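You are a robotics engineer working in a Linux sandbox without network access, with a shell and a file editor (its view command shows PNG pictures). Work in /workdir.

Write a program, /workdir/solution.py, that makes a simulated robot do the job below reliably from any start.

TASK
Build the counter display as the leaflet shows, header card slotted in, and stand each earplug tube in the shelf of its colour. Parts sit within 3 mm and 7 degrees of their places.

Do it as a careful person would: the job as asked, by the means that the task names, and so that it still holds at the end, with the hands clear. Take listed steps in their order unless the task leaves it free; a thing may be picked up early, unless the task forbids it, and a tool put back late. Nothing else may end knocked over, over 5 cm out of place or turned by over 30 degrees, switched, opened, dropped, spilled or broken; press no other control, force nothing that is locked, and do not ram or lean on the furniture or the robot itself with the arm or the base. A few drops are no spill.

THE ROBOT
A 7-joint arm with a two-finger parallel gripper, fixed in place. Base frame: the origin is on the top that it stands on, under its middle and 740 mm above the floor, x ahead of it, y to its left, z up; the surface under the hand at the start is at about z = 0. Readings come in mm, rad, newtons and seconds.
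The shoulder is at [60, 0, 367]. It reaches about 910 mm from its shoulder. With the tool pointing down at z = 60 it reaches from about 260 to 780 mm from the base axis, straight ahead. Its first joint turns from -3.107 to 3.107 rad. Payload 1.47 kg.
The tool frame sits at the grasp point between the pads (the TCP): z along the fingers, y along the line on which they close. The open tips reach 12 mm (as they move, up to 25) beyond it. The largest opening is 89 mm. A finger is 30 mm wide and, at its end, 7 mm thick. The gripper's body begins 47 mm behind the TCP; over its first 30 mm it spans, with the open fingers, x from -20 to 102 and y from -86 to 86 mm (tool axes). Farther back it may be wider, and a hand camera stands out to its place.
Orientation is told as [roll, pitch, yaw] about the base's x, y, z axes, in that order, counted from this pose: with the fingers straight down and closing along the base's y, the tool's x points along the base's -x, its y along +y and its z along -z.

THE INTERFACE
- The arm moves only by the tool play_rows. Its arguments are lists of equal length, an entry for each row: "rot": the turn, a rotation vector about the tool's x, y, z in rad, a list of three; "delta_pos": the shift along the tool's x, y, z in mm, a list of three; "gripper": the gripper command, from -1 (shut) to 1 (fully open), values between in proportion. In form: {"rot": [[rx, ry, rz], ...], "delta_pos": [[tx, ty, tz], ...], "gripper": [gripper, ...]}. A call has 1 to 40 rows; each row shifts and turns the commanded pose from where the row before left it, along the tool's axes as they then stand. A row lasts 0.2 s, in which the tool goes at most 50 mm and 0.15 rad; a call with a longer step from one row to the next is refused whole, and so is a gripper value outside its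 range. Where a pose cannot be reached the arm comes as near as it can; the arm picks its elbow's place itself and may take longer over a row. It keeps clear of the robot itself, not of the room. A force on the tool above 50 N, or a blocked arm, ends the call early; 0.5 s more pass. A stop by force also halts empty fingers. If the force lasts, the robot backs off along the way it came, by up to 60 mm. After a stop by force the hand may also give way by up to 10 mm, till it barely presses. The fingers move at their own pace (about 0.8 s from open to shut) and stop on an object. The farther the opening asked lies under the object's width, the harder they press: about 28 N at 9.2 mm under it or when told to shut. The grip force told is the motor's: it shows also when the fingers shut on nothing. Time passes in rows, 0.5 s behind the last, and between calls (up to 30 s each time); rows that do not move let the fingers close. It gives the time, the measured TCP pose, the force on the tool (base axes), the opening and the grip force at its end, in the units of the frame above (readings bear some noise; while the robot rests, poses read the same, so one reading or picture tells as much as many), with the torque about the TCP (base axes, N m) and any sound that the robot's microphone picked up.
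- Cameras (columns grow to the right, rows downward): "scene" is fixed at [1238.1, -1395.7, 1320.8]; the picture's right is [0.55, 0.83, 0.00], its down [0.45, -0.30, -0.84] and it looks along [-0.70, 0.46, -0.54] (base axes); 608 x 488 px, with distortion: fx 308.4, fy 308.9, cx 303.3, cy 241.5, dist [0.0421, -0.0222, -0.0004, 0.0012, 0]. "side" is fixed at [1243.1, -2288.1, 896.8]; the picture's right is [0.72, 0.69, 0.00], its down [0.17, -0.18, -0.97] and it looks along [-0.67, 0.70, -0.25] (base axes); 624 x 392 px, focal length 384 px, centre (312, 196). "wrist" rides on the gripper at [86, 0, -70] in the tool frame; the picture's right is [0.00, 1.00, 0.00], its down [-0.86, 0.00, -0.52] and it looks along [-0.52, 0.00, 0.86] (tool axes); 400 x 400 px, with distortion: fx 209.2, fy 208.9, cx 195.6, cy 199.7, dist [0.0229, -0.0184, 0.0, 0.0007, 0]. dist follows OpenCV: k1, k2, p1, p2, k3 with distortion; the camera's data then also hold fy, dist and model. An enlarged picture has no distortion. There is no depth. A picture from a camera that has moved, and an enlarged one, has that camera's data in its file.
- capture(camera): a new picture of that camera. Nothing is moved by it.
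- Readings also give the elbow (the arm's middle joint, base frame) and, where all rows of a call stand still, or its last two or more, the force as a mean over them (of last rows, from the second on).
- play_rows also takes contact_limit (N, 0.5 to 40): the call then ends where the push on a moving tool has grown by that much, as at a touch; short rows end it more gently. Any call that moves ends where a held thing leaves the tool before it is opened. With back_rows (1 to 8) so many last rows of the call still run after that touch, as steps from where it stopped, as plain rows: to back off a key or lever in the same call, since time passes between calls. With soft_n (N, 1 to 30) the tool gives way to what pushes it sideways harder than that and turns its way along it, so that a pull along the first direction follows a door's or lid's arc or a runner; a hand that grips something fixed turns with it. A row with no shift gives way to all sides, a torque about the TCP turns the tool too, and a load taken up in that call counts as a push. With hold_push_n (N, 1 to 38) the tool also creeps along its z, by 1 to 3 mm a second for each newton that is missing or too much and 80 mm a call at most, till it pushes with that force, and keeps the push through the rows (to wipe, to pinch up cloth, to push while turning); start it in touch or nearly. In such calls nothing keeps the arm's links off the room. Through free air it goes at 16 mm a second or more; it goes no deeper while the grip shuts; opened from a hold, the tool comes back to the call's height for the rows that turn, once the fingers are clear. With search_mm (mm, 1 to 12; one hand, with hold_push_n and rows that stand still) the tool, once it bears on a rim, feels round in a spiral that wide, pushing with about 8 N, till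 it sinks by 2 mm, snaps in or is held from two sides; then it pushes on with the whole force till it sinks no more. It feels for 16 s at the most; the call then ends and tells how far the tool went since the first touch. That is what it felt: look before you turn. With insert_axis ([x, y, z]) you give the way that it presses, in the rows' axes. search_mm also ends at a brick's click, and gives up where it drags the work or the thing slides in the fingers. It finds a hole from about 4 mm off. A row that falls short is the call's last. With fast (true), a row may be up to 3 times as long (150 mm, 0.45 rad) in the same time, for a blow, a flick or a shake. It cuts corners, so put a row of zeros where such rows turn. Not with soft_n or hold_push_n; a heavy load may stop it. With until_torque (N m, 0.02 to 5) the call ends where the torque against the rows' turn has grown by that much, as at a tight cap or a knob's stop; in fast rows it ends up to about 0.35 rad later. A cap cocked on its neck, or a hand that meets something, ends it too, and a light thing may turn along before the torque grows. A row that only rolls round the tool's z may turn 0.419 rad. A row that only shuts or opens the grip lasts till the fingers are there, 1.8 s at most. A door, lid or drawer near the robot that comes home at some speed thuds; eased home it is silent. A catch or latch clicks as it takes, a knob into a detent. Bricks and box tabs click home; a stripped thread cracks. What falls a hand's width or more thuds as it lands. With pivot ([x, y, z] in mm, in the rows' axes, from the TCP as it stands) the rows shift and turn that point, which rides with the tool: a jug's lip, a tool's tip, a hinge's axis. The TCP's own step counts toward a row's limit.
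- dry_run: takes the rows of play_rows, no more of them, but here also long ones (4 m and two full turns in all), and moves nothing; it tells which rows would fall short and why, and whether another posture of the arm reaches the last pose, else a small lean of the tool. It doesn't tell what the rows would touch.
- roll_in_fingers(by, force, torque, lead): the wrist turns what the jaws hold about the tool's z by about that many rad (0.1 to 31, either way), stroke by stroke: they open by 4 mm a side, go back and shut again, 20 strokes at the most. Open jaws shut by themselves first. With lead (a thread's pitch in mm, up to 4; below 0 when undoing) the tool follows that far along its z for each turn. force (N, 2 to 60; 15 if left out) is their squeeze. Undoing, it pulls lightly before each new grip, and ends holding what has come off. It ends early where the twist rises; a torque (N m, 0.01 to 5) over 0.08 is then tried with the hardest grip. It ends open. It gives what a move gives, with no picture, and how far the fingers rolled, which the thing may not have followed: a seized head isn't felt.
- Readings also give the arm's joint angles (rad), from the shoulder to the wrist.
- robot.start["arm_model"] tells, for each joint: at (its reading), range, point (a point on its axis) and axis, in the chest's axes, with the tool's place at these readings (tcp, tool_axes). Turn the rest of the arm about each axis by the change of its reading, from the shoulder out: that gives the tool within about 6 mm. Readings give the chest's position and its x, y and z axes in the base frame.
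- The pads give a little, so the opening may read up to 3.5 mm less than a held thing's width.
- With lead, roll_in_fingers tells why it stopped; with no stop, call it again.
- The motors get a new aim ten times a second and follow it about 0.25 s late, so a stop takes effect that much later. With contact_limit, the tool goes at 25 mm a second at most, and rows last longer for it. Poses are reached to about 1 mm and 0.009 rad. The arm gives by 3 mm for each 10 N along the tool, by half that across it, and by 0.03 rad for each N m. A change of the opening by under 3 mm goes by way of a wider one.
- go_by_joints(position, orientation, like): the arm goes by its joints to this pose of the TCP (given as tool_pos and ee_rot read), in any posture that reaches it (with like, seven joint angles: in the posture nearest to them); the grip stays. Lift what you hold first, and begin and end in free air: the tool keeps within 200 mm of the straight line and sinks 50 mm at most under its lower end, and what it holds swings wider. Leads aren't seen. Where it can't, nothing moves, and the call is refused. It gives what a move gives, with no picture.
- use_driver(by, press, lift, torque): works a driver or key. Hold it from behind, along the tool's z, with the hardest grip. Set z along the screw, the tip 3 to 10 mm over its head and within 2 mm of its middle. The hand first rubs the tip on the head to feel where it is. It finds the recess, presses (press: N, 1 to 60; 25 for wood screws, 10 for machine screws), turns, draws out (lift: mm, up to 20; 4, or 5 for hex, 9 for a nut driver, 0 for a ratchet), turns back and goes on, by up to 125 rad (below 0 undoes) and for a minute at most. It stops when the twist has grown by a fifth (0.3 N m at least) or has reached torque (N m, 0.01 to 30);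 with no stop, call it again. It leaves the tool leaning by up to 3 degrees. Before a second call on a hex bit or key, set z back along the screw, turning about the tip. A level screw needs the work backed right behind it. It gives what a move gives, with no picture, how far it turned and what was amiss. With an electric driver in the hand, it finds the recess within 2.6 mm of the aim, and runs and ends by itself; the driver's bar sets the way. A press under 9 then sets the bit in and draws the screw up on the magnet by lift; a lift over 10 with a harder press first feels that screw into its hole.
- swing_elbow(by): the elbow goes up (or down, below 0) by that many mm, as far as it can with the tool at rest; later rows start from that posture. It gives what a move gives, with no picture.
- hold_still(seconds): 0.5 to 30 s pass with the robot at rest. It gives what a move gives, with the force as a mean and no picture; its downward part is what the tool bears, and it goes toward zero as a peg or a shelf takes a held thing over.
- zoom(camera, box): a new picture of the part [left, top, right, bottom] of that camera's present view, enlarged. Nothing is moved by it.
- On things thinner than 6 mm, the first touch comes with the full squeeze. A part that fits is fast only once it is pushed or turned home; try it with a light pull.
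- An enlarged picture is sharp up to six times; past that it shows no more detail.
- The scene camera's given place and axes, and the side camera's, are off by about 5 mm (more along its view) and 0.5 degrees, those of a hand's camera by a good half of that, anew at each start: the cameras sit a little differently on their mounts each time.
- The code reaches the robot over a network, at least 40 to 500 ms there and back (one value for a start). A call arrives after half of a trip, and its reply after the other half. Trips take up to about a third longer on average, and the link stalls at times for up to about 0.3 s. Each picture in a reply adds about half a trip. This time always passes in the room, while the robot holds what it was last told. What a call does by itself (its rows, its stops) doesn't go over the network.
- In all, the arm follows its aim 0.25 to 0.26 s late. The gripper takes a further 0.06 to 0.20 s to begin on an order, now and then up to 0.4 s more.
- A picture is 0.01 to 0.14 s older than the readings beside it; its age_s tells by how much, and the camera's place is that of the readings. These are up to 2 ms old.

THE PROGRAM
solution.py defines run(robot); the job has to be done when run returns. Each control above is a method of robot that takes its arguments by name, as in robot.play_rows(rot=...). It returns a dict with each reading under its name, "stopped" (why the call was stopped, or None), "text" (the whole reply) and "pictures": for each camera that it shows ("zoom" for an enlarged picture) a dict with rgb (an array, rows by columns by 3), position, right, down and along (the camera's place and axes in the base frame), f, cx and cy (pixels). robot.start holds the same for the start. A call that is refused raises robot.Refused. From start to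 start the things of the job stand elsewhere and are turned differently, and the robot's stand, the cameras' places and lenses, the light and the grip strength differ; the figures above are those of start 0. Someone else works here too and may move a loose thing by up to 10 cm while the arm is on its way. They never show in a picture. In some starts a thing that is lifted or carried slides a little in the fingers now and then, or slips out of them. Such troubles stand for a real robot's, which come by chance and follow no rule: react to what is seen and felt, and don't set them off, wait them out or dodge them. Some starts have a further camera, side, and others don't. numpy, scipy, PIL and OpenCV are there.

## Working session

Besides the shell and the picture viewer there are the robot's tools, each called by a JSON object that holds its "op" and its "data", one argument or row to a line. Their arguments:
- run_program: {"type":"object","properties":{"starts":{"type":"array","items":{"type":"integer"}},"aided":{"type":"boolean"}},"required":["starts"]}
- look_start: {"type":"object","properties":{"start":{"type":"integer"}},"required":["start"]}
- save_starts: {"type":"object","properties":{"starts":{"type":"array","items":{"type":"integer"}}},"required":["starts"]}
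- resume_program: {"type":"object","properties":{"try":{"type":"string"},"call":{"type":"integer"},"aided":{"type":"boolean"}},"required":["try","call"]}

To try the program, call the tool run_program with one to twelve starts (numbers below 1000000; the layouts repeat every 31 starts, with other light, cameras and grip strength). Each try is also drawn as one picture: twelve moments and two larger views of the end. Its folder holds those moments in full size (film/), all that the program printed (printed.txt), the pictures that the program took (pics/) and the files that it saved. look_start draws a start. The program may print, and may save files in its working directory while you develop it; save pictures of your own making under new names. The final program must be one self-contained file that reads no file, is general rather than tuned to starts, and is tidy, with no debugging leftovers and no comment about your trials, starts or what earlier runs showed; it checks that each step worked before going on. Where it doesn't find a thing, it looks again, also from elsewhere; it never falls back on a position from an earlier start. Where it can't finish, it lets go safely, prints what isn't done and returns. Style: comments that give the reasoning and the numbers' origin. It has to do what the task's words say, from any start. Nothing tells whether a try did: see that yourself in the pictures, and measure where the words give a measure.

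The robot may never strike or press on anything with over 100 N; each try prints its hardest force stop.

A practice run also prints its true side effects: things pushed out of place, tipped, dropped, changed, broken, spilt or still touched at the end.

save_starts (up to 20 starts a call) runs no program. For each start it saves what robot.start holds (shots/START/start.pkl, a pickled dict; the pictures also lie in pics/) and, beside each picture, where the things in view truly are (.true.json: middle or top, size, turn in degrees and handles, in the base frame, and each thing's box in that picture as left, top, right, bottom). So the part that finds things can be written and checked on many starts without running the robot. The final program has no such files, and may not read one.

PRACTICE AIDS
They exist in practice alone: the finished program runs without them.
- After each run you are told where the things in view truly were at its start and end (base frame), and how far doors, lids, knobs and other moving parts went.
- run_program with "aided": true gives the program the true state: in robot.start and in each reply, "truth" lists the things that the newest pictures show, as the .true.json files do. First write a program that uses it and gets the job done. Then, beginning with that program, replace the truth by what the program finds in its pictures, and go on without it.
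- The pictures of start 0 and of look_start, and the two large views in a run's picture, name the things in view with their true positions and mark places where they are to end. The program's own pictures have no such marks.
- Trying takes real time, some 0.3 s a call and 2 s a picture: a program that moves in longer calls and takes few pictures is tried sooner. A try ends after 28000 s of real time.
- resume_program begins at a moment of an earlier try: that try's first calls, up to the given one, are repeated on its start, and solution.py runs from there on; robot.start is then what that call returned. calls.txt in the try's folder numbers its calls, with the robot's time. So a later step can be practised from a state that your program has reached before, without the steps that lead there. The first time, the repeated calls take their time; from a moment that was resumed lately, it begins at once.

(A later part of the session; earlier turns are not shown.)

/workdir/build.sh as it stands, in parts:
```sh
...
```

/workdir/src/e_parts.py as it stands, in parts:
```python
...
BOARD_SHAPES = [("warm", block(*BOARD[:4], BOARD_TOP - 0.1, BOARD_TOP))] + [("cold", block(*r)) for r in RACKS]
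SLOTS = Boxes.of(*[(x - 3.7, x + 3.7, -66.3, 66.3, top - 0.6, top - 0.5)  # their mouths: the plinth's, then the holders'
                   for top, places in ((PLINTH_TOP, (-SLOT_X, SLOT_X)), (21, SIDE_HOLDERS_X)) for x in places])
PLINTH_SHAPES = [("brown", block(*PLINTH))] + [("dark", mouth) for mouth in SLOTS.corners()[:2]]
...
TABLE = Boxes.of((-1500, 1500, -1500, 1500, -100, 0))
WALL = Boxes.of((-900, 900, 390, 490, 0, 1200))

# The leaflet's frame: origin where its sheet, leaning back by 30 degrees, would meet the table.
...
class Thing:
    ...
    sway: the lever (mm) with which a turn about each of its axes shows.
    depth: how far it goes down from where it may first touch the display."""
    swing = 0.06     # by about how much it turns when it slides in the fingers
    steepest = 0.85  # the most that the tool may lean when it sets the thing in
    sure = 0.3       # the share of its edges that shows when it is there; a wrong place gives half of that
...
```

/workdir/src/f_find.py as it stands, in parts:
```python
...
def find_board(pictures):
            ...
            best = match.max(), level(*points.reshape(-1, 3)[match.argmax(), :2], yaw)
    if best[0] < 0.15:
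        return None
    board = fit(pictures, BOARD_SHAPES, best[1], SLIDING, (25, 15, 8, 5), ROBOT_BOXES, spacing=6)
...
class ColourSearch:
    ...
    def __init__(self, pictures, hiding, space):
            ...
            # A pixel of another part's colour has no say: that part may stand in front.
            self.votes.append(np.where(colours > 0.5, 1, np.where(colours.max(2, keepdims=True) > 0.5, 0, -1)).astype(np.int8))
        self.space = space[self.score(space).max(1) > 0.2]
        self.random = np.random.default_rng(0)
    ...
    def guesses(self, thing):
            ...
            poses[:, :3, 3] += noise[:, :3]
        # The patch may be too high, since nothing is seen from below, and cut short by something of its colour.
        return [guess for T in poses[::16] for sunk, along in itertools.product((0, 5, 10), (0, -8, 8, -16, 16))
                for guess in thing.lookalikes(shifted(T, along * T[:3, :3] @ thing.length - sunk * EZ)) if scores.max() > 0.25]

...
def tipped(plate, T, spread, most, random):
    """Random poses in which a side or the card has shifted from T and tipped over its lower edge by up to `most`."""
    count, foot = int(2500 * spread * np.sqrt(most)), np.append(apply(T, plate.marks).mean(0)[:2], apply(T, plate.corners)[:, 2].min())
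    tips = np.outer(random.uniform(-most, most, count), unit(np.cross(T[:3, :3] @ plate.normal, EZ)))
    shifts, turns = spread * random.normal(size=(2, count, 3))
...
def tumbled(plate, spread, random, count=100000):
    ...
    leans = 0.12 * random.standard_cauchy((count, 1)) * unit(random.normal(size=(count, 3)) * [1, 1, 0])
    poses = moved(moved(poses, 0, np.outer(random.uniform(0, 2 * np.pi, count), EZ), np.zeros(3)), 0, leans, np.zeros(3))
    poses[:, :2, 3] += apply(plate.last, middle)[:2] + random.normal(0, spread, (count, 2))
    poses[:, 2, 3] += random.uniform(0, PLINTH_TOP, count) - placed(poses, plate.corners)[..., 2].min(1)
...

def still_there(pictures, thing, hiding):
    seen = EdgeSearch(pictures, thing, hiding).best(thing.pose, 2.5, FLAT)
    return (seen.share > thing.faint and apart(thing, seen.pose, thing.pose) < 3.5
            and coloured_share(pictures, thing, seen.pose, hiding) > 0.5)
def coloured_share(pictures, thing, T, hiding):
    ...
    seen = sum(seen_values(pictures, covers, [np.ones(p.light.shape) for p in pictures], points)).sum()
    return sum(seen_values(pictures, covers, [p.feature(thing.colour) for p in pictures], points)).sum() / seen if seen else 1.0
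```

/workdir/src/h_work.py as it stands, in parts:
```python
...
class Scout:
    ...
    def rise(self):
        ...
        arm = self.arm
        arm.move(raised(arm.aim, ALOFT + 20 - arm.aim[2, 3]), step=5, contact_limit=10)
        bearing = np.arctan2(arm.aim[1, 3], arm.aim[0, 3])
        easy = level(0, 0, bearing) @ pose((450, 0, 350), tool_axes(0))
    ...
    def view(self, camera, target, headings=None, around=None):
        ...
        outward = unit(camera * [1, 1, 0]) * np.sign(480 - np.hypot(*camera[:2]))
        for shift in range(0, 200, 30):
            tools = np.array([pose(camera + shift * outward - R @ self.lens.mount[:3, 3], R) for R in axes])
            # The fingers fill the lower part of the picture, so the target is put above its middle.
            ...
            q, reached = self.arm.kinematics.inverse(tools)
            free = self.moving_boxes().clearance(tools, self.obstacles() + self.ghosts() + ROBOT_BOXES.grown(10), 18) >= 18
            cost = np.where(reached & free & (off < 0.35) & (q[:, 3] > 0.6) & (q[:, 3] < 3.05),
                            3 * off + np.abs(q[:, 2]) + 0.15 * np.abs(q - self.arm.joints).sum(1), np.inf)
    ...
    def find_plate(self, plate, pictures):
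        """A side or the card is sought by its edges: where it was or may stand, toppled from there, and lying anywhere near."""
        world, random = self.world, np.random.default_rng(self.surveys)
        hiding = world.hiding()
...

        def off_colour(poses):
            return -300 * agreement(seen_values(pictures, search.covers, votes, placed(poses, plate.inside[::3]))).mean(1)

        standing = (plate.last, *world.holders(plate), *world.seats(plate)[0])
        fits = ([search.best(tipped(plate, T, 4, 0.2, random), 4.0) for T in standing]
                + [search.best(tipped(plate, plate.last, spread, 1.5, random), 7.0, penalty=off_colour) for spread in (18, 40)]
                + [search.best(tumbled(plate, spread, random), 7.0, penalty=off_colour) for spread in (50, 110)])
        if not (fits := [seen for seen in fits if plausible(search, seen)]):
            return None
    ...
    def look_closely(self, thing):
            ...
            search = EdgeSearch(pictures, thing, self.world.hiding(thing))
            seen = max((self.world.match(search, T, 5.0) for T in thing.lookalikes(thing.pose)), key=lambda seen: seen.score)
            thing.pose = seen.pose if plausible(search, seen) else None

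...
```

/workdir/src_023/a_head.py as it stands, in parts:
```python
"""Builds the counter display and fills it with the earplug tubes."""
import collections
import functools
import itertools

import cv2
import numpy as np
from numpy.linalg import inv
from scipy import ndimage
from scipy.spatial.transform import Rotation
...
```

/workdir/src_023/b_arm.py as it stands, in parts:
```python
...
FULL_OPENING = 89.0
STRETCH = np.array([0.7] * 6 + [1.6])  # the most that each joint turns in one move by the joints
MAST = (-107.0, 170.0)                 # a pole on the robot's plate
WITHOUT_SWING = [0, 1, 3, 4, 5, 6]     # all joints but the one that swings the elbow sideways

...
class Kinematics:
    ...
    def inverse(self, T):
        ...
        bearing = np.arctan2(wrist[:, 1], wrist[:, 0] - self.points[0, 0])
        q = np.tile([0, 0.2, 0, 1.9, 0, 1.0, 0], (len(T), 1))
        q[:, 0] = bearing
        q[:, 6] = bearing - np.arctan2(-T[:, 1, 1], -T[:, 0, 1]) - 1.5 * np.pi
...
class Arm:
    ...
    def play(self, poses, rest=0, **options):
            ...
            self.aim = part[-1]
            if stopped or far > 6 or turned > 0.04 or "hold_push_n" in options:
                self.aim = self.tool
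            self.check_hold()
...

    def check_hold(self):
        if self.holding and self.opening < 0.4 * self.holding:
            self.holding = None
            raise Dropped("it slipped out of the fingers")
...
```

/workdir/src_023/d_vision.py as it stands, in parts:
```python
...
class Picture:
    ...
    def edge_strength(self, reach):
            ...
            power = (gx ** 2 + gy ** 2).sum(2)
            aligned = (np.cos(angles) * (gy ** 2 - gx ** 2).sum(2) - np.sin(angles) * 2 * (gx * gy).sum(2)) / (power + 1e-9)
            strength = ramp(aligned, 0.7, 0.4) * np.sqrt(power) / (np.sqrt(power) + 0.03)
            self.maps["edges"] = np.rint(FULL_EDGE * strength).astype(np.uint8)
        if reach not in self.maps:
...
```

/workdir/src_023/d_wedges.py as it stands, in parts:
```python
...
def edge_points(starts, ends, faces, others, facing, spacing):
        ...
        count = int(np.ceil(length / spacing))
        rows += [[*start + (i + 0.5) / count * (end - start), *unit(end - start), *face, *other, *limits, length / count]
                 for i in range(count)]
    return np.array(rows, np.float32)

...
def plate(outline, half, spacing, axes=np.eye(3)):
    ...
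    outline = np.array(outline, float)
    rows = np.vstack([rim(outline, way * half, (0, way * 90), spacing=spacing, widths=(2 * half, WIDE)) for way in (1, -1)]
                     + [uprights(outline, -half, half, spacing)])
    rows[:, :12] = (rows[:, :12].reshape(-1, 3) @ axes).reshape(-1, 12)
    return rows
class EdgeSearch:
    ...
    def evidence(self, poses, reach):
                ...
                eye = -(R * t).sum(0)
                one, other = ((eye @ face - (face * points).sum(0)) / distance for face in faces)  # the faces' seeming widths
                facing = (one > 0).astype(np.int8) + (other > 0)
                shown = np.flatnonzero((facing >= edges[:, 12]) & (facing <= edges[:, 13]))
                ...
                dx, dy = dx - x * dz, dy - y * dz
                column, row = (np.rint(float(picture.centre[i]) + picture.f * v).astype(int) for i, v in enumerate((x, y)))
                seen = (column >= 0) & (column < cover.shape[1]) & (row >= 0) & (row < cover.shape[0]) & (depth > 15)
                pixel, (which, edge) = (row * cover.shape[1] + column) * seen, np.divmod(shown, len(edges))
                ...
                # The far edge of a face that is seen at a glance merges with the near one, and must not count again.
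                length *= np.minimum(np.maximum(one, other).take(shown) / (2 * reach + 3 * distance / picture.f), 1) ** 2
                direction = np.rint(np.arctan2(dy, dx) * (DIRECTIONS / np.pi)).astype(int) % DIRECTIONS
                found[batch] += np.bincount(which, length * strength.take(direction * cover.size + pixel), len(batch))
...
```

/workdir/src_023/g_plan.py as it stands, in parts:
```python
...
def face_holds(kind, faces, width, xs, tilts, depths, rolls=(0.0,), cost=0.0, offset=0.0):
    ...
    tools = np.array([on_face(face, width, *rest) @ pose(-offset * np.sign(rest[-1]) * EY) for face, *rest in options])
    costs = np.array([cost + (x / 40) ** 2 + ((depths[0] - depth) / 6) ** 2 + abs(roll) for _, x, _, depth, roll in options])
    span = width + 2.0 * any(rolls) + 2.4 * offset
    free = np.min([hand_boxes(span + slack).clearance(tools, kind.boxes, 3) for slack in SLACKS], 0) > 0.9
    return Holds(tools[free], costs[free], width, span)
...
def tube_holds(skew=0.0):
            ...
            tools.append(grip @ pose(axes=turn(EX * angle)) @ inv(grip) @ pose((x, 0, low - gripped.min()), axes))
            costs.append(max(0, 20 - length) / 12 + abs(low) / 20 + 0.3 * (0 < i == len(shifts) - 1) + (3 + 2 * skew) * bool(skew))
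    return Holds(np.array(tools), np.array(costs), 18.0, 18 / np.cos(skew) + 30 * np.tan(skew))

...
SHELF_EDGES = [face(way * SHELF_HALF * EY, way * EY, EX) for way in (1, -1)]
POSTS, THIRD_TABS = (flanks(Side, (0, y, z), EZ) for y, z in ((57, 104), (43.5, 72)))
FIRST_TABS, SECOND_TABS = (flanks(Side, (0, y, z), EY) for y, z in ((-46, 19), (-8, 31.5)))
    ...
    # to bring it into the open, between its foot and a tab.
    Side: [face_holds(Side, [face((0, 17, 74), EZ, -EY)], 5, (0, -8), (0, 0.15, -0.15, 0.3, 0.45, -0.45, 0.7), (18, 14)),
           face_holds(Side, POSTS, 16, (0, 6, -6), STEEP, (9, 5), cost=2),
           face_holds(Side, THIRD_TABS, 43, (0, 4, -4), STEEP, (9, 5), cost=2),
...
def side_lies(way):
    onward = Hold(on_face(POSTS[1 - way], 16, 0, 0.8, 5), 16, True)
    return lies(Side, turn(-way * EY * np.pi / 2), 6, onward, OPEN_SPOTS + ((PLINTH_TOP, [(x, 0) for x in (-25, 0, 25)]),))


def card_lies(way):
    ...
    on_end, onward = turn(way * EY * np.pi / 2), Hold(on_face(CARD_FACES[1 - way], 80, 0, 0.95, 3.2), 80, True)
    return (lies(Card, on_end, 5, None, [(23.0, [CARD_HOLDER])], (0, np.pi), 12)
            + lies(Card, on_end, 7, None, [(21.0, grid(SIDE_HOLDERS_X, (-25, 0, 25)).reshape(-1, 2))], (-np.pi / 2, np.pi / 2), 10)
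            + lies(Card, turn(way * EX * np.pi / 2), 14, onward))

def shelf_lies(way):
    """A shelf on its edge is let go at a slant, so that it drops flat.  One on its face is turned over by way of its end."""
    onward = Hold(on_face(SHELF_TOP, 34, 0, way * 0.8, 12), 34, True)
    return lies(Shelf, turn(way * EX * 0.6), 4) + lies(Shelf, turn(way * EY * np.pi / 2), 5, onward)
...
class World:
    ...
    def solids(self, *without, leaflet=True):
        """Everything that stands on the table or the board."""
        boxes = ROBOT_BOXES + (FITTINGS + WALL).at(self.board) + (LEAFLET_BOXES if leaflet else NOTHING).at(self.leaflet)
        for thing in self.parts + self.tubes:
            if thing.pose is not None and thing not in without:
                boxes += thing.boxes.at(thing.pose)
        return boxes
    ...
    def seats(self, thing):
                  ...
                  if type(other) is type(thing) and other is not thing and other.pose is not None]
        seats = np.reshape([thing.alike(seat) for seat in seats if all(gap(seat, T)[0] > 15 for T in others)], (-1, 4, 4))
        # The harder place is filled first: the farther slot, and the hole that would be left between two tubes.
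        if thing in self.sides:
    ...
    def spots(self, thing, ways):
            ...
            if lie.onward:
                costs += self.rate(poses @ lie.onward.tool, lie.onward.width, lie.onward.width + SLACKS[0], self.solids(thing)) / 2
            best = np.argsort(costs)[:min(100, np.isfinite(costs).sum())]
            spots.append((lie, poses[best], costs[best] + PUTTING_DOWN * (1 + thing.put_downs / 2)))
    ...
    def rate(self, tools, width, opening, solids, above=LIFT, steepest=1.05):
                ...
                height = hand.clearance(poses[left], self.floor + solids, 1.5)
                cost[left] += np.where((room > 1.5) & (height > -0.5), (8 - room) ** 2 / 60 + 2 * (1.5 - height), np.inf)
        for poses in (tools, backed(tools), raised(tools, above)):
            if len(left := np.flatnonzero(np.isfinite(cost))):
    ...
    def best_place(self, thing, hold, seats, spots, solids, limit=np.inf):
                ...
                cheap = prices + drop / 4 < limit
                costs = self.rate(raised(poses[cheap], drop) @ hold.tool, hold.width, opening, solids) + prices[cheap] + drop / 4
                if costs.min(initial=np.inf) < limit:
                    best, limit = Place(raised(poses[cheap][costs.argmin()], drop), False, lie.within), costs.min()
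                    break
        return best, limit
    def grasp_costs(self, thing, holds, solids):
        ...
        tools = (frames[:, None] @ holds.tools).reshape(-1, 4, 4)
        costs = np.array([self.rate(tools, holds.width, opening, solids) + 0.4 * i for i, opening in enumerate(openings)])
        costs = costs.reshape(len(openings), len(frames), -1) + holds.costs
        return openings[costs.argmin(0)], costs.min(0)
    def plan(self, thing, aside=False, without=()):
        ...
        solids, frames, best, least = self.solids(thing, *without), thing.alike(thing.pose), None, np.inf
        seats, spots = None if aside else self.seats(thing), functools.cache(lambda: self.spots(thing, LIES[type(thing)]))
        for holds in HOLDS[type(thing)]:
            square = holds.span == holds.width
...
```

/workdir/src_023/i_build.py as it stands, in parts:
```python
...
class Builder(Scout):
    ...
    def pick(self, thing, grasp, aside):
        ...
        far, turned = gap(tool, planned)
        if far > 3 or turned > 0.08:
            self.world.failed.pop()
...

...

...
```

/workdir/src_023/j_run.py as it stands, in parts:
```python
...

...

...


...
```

```bash
cd /workdir && rm -rf src_pre && cp -r src src_pre && cat > t.py <<'E'
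from sub import sub
sub('a_head.py','''"""Builds the counter display and fills it with the earplug tubes."""
''','''"""Builds the counter display and fills it with the earplug tubes.

The hand's camera finds the board, reads the shelves' order from the leaflet and finds the loose things.
Then, thing by thing: plan a grasp together with the place that it allows, look again from close by, grasp,
look how the thing sits in the fingers, lower it by touch, let go, and look whether it sits in its place.
A thing that can't be set in from the way it lies is first put down somewhere handier.  Whenever a step
fails or something may have moved, everything is surveyed anew and the work goes on from what is seen.
"""
''')
sub('b_arm.py','''STRETCH = np.array([0.7] * 6 + [1.6])  # the most that each joint turns in one move by the joints
MAST = (-107.0, 170.0)                 # a pole on the robot's plate
''','''STRETCH = np.array([0.7] * 6 + [1.6])  # the most that each joint turns in one move by the joints
MAST = (-107.0, 170.0)                 # a pole on the robot's plate, as the cameras show it
''')
sub('b_arm.py','''        q = np.tile([0, 0.2, 0, 1.9, 0, 1.0, 0], (len(T), 1))
''','''        q = np.tile([0, 0.2, 0, 1.9, 0, 1.0, 0], (len(T), 1))  # the tool pointing down at mid-reach
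''')
sub('b_arm.py','''            if stopped or far > 6 or turned > 0.04 or "hold_push_n" in options:
''','''            # Poses are reached to 1 mm and 0.009 rad, so a miss of five times that is a row that fell short.
            if stopped or far > 6 or turned > 0.04 or "hold_push_n" in options:
''')
sub('b_arm.py','''    def check_hold(self):
''','''    def check_hold(self):
        """Fingers that have lost the thing close all the way."""
''')
sub('d_vision.py','''            aligned = (np.cos(angles) * (gy ** 2 - gx ** 2).sum(2) - np.sin(angles) * 2 * (gx * gy).sum(2)) / (power + 1e-9)
            strength = ramp(aligned, 0.7, 0.4) * np.sqrt(power) / (np.sqrt(power) + 0.03)
''','''            aligned = np.cos(angles) * (gy ** 2 - gx ** 2).sum(2) - np.sin(angles) * 2 * (gx * gy).sum(2)
            # A cosine of 0.7 is one step in direction; a change of 3 % a pixel is well above the grain.
            strength = ramp(aligned / (power + 1e-9), 0.7, 0.4) * np.sqrt(power) / (np.sqrt(power) + 0.03)
''')
sub('d_wedges.py','''        rows += [[*start + (i + 0.5) / count * (end - start), *unit(end - start), *face, *other, *limits, length / count]
                 for i in range(count)]
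''','''        shared = [*unit(end - start), *face, *other, *limits, length / count]
        rows += [[*start + (i + 0.5) / count * (end - start), *shared] for i in range(count)]
''')
sub('d_wedges.py','''    rows = np.vstack([rim(outline, way * half, (0, way * 90), spacing=spacing, widths=(2 * half, WIDE)) for way in (1, -1)]
                     + [uprights(outline, -half, half, spacing)])
''','''    rims = [rim(outline, way * half, (0, way * 90), spacing=spacing, widths=(2 * half, WIDE)) for way in (1, -1)]
    rows = np.vstack(rims + [uprights(outline, -half, half, spacing)])
''')
sub('d_wedges.py','''                one, other = ((eye @ face - (face * points).sum(0)) / distance for face in faces)  # the faces' seeming widths
''','''                # How wide the two faces at each edge seem; below zero where they face away.
                one, other = ((eye @ face - (face * points).sum(0)) / distance for face in faces)
''')
sub('d_wedges.py','''                column, row = (np.rint(float(picture.centre[i]) + picture.f * v).astype(int) for i, v in enumerate((x, y)))
''','''                column, row = (np.rint(float(c) + picture.f * v).astype(int) for c, v in zip(picture.centre, (x, y)))
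''')
sub('d_wedges.py','''                length *= np.minimum(np.maximum(one, other).take(shown) / (2 * reach + 3 * distance / picture.f), 1) ** 2
''','''                blur = 2 * reach + 3 * distance / picture.f
                length *= np.minimum(np.maximum(one, other).take(shown) / blur, 1) ** 2
''')
sub('e_parts.py','''SLOTS = Boxes.of(*[(x - 3.7, x + 3.7, -66.3, 66.3, top - 0.6, top - 0.5)  # their mouths: the plinth's, then the holders'
''','''# The slots' mouths: the plinth's, then the holders'.
SLOTS = Boxes.of(*[(x - 3.7, x + 3.7, -66.3, 66.3, top - 0.6, top - 0.5)
''')
sub('e_parts.py','''WALL = Boxes.of((-900, 900, 390, 490, 0, 1200))
''','''WALL = Boxes.of((-900, 900, 390, 490, 0, 1200))  # the hand has no business behind the leaflet
''')
sub('e_parts.py','''    depth: how far it goes down from where it may first touch the display."""
''','''    depth: how far it goes down from where it may first touch the display.
    seated_within: how far above its place it may seem when it is in; caught on a rim, it stays higher."""
''')
sub('f_find.py','''            self.votes.append(np.where(colours > 0.5, 1, np.where(colours.max(2, keepdims=True) > 0.5, 0, -1)).astype(np.int8))
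''','''            otherwise = np.where(colours.max(2, keepdims=True) > 0.5, 0, -1)
            self.votes.append(np.where(colours > 0.5, 1, otherwise).astype(np.int8))
''')
sub('f_find.py','''        # The patch may be too high, since nothing is seen from below, and cut short by something of its colour.
''','''        if scores.max() <= 0.25:
            return []
        # The patch may be too high, since nothing is seen from below, and cut short by something of its colour.
''')
sub('f_find.py',''' - sunk * EZ)) if scores.max() > 0.25]''',''' - sunk * EZ))]''')
sub('f_find.py','''    count, foot = int(2500 * spread * np.sqrt(most)), np.append(apply(T, plate.marks).mean(0)[:2], apply(T, plate.corners)[:, 2].min())
''','''    count = int(2500 * spread * np.sqrt(most))
    foot = np.append(apply(T, plate.marks).mean(0)[:2], apply(T, plate.corners)[:, 2].min())
''')
sub('f_find.py','''    poses = moved(moved(poses, 0, np.outer(random.uniform(0, 2 * np.pi, count), EZ), np.zeros(3)), 0, leans, np.zeros(3))
''','''    for turns in (np.outer(random.uniform(0, 2 * np.pi, count), EZ), leans):
        poses = moved(poses, 0, turns, np.zeros(3))
''')
sub('f_find.py','''    return sum(seen_values(pictures, covers, [p.feature(thing.colour) for p in pictures], points)).sum() / seen if seen else 1.0
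''','''    coloured = sum(seen_values(pictures, covers, [p.feature(thing.colour) for p in pictures], points)).sum()
    return coloured / seen if seen else 1.0
''')
sub('f_find.py','''def still_there(pictures, thing, hiding):
''','''def still_there(pictures, thing, hiding):
    """Whether its edges and its colour show within 3.5 mm, which is two pixels in a survey's pictures."""
''')
sub('f_find.py','''    if best[0] < 0.15:
''','''    if best[0] < 0.15:  # a perfect match would give 1
''')
sub('g_plan.py','''    costs = np.array([cost + (x / 40) ** 2 + ((depths[0] - depth) / 6) ** 2 + abs(roll) for _, x, _, depth, roll in options])
''','''    costs = np.array([cost + (x / 40) ** 2 + ((depths[0] - depth) / 6) ** 2 + abs(roll)
                      for _, x, _, depth, roll in options])
''')
sub('g_plan.py','''            costs.append(max(0, 20 - length) / 12 + abs(low) / 20 + 0.3 * (0 < i == len(shifts) - 1) + (3 + 2 * skew) * bool(skew))
''','''            by_the_very_tips = 0 < i == len(shifts) - 1
            costs.append(max(0, 20 - length) / 12 + abs(low) / 20 + 0.3 * by_the_very_tips
                         + (3 + 2 * skew) * bool(skew))
''')
sub('g_plan.py','''    Side: [face_holds(Side, [face((0, 17, 74), EZ, -EY)], 5, (0, -8), (0, 0.15, -0.15, 0.3, 0.45, -0.45, 0.7), (18, 14)),
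''','''    Side: [face_holds(Side, [TOP_STEP], 5, (0, -8), (0, 0.15, -0.15, 0.3, 0.45, -0.45, 0.7), (18, 14)),
''')
sub('g_plan.py','''POSTS, THIRD_TABS =''','''TOP_STEP = face((0, 17, 74), EZ, -EY)
POSTS, THIRD_TABS =''')
sub('g_plan.py','''    onward = Hold(on_face(POSTS[1 - way], 16, 0, 0.8, 5), 16, True)
    return lies(Side, turn(-way * EY * np.pi / 2), 6, onward, OPEN_SPOTS + ((PLINTH_TOP, [(x, 0) for x in (-25, 0, 25)]),))
''','''    """Flat, so that a slanting grasp across its post can stand it up."""
    onward = Hold(on_face(POSTS[1 - way], 16, 0, 0.8, 5), 16, True)
    on_plinth = PLINTH_TOP, [(x, 0) for x in (-25, 0, 25)]
    return lies(Side, turn(-way * EY * np.pi / 2), 6, onward, (*OPEN_SPOTS, on_plinth))
''')
sub('g_plan.py','''    return (lies(Card, on_end, 5, None, [(23.0, [CARD_HOLDER])], (0, np.pi), 12)
            + lies(Card, on_end, 7, None, [(21.0, grid(SIDE_HOLDERS_X, (-25, 0, 25)).reshape(-1, 2))], (-np.pi / 2, np.pi / 2), 10)
''','''    in_side_holders = 21.0, grid(SIDE_HOLDERS_X, (-25, 0, 25)).reshape(-1, 2)
    return (lies(Card, on_end, 5, None, [(23.0, [CARD_HOLDER])], (0, np.pi), 12)
            + lies(Card, on_end, 7, None, [in_side_holders], (-np.pi / 2, np.pi / 2), 10)
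''')
sub('g_plan.py','''    """A shelf on its edge is let go at a slant, so that it drops flat.  One on its face is turned over by way of its end."""
''','''    """A shelf on its edge is let go at a slant and settles flat; one on its face is turned over by way of its end."""
''')
sub('g_plan.py','''        boxes = ROBOT_BOXES + (FITTINGS + WALL).at(self.board) + (LEAFLET_BOXES if leaflet else NOTHING).at(self.leaflet)
''','''        boxes = ROBOT_BOXES + (FITTINGS + WALL).at(self.board)
        if leaflet:
            boxes += LEAFLET_BOXES.at(self.leaflet)
''')
sub('g_plan.py','''        seats = np.reshape([thing.alike(seat) for seat in seats if all(gap(seat, T)[0] > 15 for T in others)], (-1, 4, 4))
''','''        free = [seat for seat in seats if all(gap(seat, T)[0] > 15 for T in others)]
        seats = np.reshape([thing.alike(seat) for seat in free], (-1, 4, 4))
''')
sub('g_plan.py','''                costs += self.rate(poses @ lie.onward.tool, lie.onward.width, lie.onward.width + SLACKS[0], self.solids(thing)) / 2
''','''                tool, width, _ = lie.onward
                costs += self.rate(poses @ tool, width, width + SLACKS[0], self.solids(thing)) / 2
''')
sub('g_plan.py','''                cost[left] += np.where((room > 1.5) & (height > -0.5), (8 - room) ** 2 / 60 + 2 * (1.5 - height), np.inf)
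''','''                tightness = (8 - room) ** 2 / 60 + 2 * (1.5 - height)
                cost[left] += np.where((room > 1.5) & (height > -0.5), tightness, np.inf)
''')
sub('g_plan.py','''                costs = self.rate(raised(poses[cheap], drop) @ hold.tool, hold.width, opening, solids) + prices[cheap] + drop / 4
                if costs.min(initial=np.inf) < limit:
                    best, limit = Place(raised(poses[cheap][costs.argmin()], drop), False, lie.within), costs.min()
''','''                released = raised(poses[cheap], drop)
                costs = self.rate(released @ hold.tool, hold.width, opening, solids) + prices[cheap] + drop / 4
                if costs.min(initial=np.inf) < limit:
                    best, limit = Place(released[costs.argmin()], False, lie.within), costs.min()
''')
sub('g_plan.py','''        costs = np.array([self.rate(tools, holds.width, opening, solids) + 0.4 * i for i, opening in enumerate(openings)])
''','''        costs = np.array([self.rate(tools, holds.width, opening, solids) + 0.4 * tight
                          for tight, opening in enumerate(openings)])
''')
sub('g_plan.py','''        seats, spots = None if aside else self.seats(thing), functools.cache(lambda: self.spots(thing, LIES[type(thing)]))
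''','''        seats = None if aside else self.seats(thing)
        spots = functools.cache(lambda: self.spots(thing, LIES[type(thing)]))
''')
sub('h_work.py','''        for shift in range(0, 200, 30):
''','''        obstacles = self.obstacles() + self.ghosts() + ROBOT_BOXES.grown(10)
        for shift in range(0, 200, 30):  # towards mid-reach, till the arm gets there
''')
sub('h_work.py','''            free = self.moving_boxes().clearance(tools, self.obstacles() + self.ghosts() + ROBOT_BOXES.grown(10), 18) >= 18
''','''            free = self.moving_boxes().clearance(tools, obstacles, 18) >= 18
''')
sub('h_work.py','''        """A side or the card is sought by its edges: where it was or may stand, toppled from there, and lying anywhere near."""
''','''        """Seeks a side or the card by its edges: where it was or may stand, toppled from there, and lying near by."""
''')
sub('h_work.py','''        def off_colour(poses):
            return -300 * agreement(seen_values(pictures, search.covers, votes, placed(poses, plate.inside[::3]))).mean(1)
''','''        def off_colour(poses):  # the right colour all over counts as much as 300 mm of edge, which a true match has
            points = placed(poses, plate.inside[::3])
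            return -300 * agreement(seen_values(pictures, search.covers, votes, points)).mean(1)
''')
sub('h_work.py','''        fits = ([search.best(tipped(plate, T, 4, 0.2, random), 4.0) for T in standing]
                + [search.best(tipped(plate, plate.last, spread, 1.5, random), 7.0, penalty=off_colour) for spread in (18, 40)]
                + [search.best(tumbled(plate, spread, random), 7.0, penalty=off_colour) for spread in (50, 110)])
''','''        fits = [search.best(tipped(plate, T, 4, 0.2, random), 4.0) for T in standing]
        for spread in (18, 40):
            fits.append(search.best(tipped(plate, plate.last, spread, 1.5, random), 7.0, penalty=off_colour))
        for spread in (50, 110):
            fits.append(search.best(tumbled(plate, spread, random), 7.0, penalty=off_colour))
''')
sub('h_work.py','''            seen = max((self.world.match(search, T, 5.0) for T in thing.lookalikes(thing.pose)), key=lambda seen: seen.score)
''','''            fits = [self.world.match(search, T, 5.0) for T in thing.lookalikes(thing.pose)]
            seen = max(fits, key=lambda seen: seen.score)
''')
sub('i_build.py','''        if reached:  # the tips go down as they close: from a wide hold they would press on the table if they met nothing
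''','''        if reached:  # the tips go down as they close: from a wide hold they would press on the table if they missed
''')
sub('i_build.py','''        seen = EdgeSearch([picture], thing, dark, edges).best(guesses, 2.0, (1, 0.3, 1, rolls, 1, 0), axes, unlikeliness)
        if apart(thing, seen.pose, expected) > (1.5 if isinstance(thing, Tube) else 2.5):  # less is the picture's own error
''','''        search = EdgeSearch([picture], thing, dark, edges)
        seen = search.best(guesses, 2.0, (1, 0.3, 1, rolls, 1, 0), axes, unlikeliness)
        error = 1.5 if isinstance(thing, Tube) else 2.5  # of the measurement, at the thing's ends
        if apart(thing, seen.pose, expected) > error:
''')
sub('i_build.py','''        place, _ = world.best_place(thing, self.hold, world.seats(thing) if final and not self.aside else None,
                                    lambda: world.spots(thing, LIES[type(thing)] * final + hanging), world.solids(thing))
''','''        ways = LIES[type(thing)] + hanging if final else hanging
        seats = world.seats(thing) if final and not self.aside else None
        place, _ = world.best_place(thing, self.hold, seats, lambda: world.spots(thing, ways), world.solids(thing))
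''')
sub('i_build.py','''        hovers = [shifted(place.pose @ before, world.board[:3, :3] @ (0, y, clear + 18)) for y in (0, -8)]  # off the posts
''','''        # It hovers 8 mm to the front if that keeps it farther from the posts.
        hovers = [shifted(place.pose @ before, world.board[:3, :3] @ (0, y, clear + 18)) for y in (0, -8)]
''')
sub('i_build.py','''        roomy = hand_boxes(min(width + SLACKS[0], FULL_OPENING)).clearance([raised(arm.aim, 2)], self.world.solids(thing), 3)[0] > 2
''','''        hand = hand_boxes(min(width + SLACKS[0], FULL_OPENING))
        roomy = hand.clearance([raised(arm.aim, 2)], self.world.solids(thing), 3)[0] > 2
''')
sub('i_build.py','''        arm.move(tool, step=5, contact_limit=5)
''','''        arm.move(tool, step=5, contact_limit=5)  # 5 N is well above the readings' noise and harms nothing
''')
sub('i_build.py','''        if far > 3 or turned > 0.08:
''','''        if far > 3 or turned > 0.08:  # more than the room that a planned grasp leaves
''')
sub('i_build.py','''        if far > 4 or turned > 0.08 or (place.final and not self.hold.square):
''','''        if far > 4 or turned > 0.08 or (place.final and not self.hold.square):  # the hand may no longer have room
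''')
sub('i_build.py','''        touched = arm.move(raised(tool, -10), step=3, contact_limit=4)
''','''        touched = arm.move(raised(tool, -10), step=3, contact_limit=4)  # aimed 10 mm too deep, so that touch ends it
''')
sub('j_run.py','''            if troubles[str(trouble)] > 7 or troubles.total() > 25:
''','''            if troubles[str(trouble)] > 7 or troubles.total() > 25:  # by then every other way has had its turn
''')
sub('j_run.py','''    missing = [str(thing) for thing in world.parts + world.tubes if not thing.placed] if world else []
    print("Not in place:", ", ".join(missing) or "everything")
''','''    if not (world and world.parts):
        print("Nothing has been built.")
    elif missing := [str(thing) for thing in world.parts + world.tubes if not thing.placed]:
        print(f"Not in place: {', '.join(missing)}.")
    else:
        print("Everything has been set in, but the last check is missing.")
''')
sub('j_run.py','''def build(builder):
''','''def build(builder):
    """Takes whichever step is due, so that the work can go on from any state that a trouble leaves."""
''')
sub('j_run.py','''    except Failed as trouble:
        print(f"While clearing the hand: {trouble}.")
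''','''    except (Failed, builder.robot.Refused) as trouble:
        print(f"While clearing the hand: {trouble}.")
''')
E
python3 t.py; ./build.sh; python3 lint.py;  awk 'length>120{print FILENAME":"FNR": "$0}' src/[a-s]_*.py
```

```text
2005 solution.py
undefined []
unused ['__add__']
long []
```

```bash
cd /workdir && cat > t.py <<'E'
from sub import sub
s=open('src/j_run.py').read()
a=s.index('def give_up');b=s.index('    if not (world and world.parts):\n        print("Nothing')
s=s[:a]+'''def give_up(builder):
    """Lays down what is in the hand, takes the hand clear and tells what is left to do."""
    world = builder.world
    steps = [lambda: builder.held and builder.put(builder.choose_place(final=False))] * 4
    steps += [lambda: builder.held and builder.set_down_here(), builder.rise]
    for step in steps:
        try:
            step()
        except (Failed, builder.robot.Refused) as trouble:
            if isinstance(trouble, Dropped):
                builder.note_drop()
            print(f"While clearing the hand: {trouble}.")
'''+s[b:]
open('src/j_run.py','w').write(s)
sub('i_build.py','''    def press_home(self, tool):
''','''    def set_down_here(self):
        """Where no place can be reached, the held thing is lowered till it touches whatever is under it."""
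        self.arm.move(raised(self.arm.aim, -self.arm.aim[2, 3]), step=5, contact_limit=4)
        self.let_go(self.arm.tool @ inv(self.hold.tool))

    def press_home(self, tool):
''')
sub('h_work.py','''        arm.move(raised(arm.aim, ALOFT + 20 - arm.aim[2, 3]), step=5, contact_limit=10)
''','''        arm.move(raised(arm.aim, max(0, ALOFT + 20 - arm.aim[2, 3])), step=5, contact_limit=10)
''')
E
python3 t.py; ./build.sh; python3 lint.py; cat > reg.py <<'E'
import sys,os
os.environ["OPENBLAS_NUM_THREADS"]="1"
import dev,glob
from dev import *
G=dev.__dict__
for f in sorted(glob.glob(sys.argv[1]+'/[a-s]_*.py')): exec(compile(open(f).read(),f,'exec'),G)
globals().update({k:v for k,v in G.items() if not k.startswith('__')})
import hashlib
h=lambda *a:hashlib.md5(np.concatenate([np.ravel(x) for x in a]).round(5).tobytes()).hexdigest()[:6]
print([h(H.tools,H.costs) for k in HOLDS for H in HOLDS[k]],[h(*[l.poses for l in LIES[k]]) for k in LIES],h(Side.edges,Card.edges,Shelf.edges,Tube.edges))
R=RL('023_start166')
for i in (35,66,86,104):
    w=R.world(i);m=next_move(w);print(m[0],round(m[1].cost,4),h(m[1].frame@m[1].approach))
from plates import surveys
S=surveys(R)[1];w=R.world(S[0]);P=[R.pic(i) for i in S]
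for t in w.shelves+w.tubes:
    if not t.placed: t.pose=None
s=Scout.__new__(Scout);s.world=w;s.surveys=1;s.look_closely=lambda t:None;s.locate(P)
print(h(*[t.pose for t in w.parts+w.tubes if t.pose is not None]),sum(t.pose is None for t in w.parts+w.tubes))
R=RL('022_start145');w=R.world(64);c=w.card;c.pose=None;c.last=w.board@level(-9,60,0,27);s.world=w
print(h(s.find_plate(c,[R.pic(i) for i in range(64,72)])))
E
python3 reg.py src_pre > v/r1.txt 2>&1 & python3 reg.py src > v/r2.txt 2>&1; wait; diff v/r1.txt v/r2.txt && echo same; tail -7 v/r2.txt
```

```text
2011 solution.py
undefined []
unused ['__add__']
long []
same
['531d18', '7f675e', 'da2228', '06df37', '5fc19f', '21014c', '8770a6', 'a9c55b', 'c58c94', 'bb2a6e', 'f1c692', '14ab83', '618cad', '2f6d32', '2afd7c', '29d704', 'e7b5b9', '319d6d'] ['e50b71', '3a8771', 'ded92e', 'f175c4'] 4dc491
wood side 0.0 e3c0a1
blue shelf 3.5153 dc9278
blue tube 3.1742 4f9473
blue tube 2.6994 5eeb42
ab917c 0
d6b349
```

```bash
cd /workdir && ./build.sh && wc -l solution.py && python3 lint.py 2>&1 | tail -5; md5sum solution.py; ls
```

```text
2011 solution.py
2011 solution.py
undefined []
unused ['__add__']
long []
2223de7f569e7c3fbf308a40f9f3ccc5  solution.py
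__pycache__
build.sh
det.py
dev.py
drops.py
dropt.py
ds.py
feas.py
inhand.py
lg.sh
lib0.py
lint.py
loc.py
mont.py
o0.txt
o1.txt
ortho.py
pics
plates.py
reg.py
runs
shots
slips.py
solution.py
src
src_013
src_015
src_017
src_021
src_023
src_pre
start0
sub.py
summ.py
t.py
t2.py
t3.py
t4.py
tab.py
v
```

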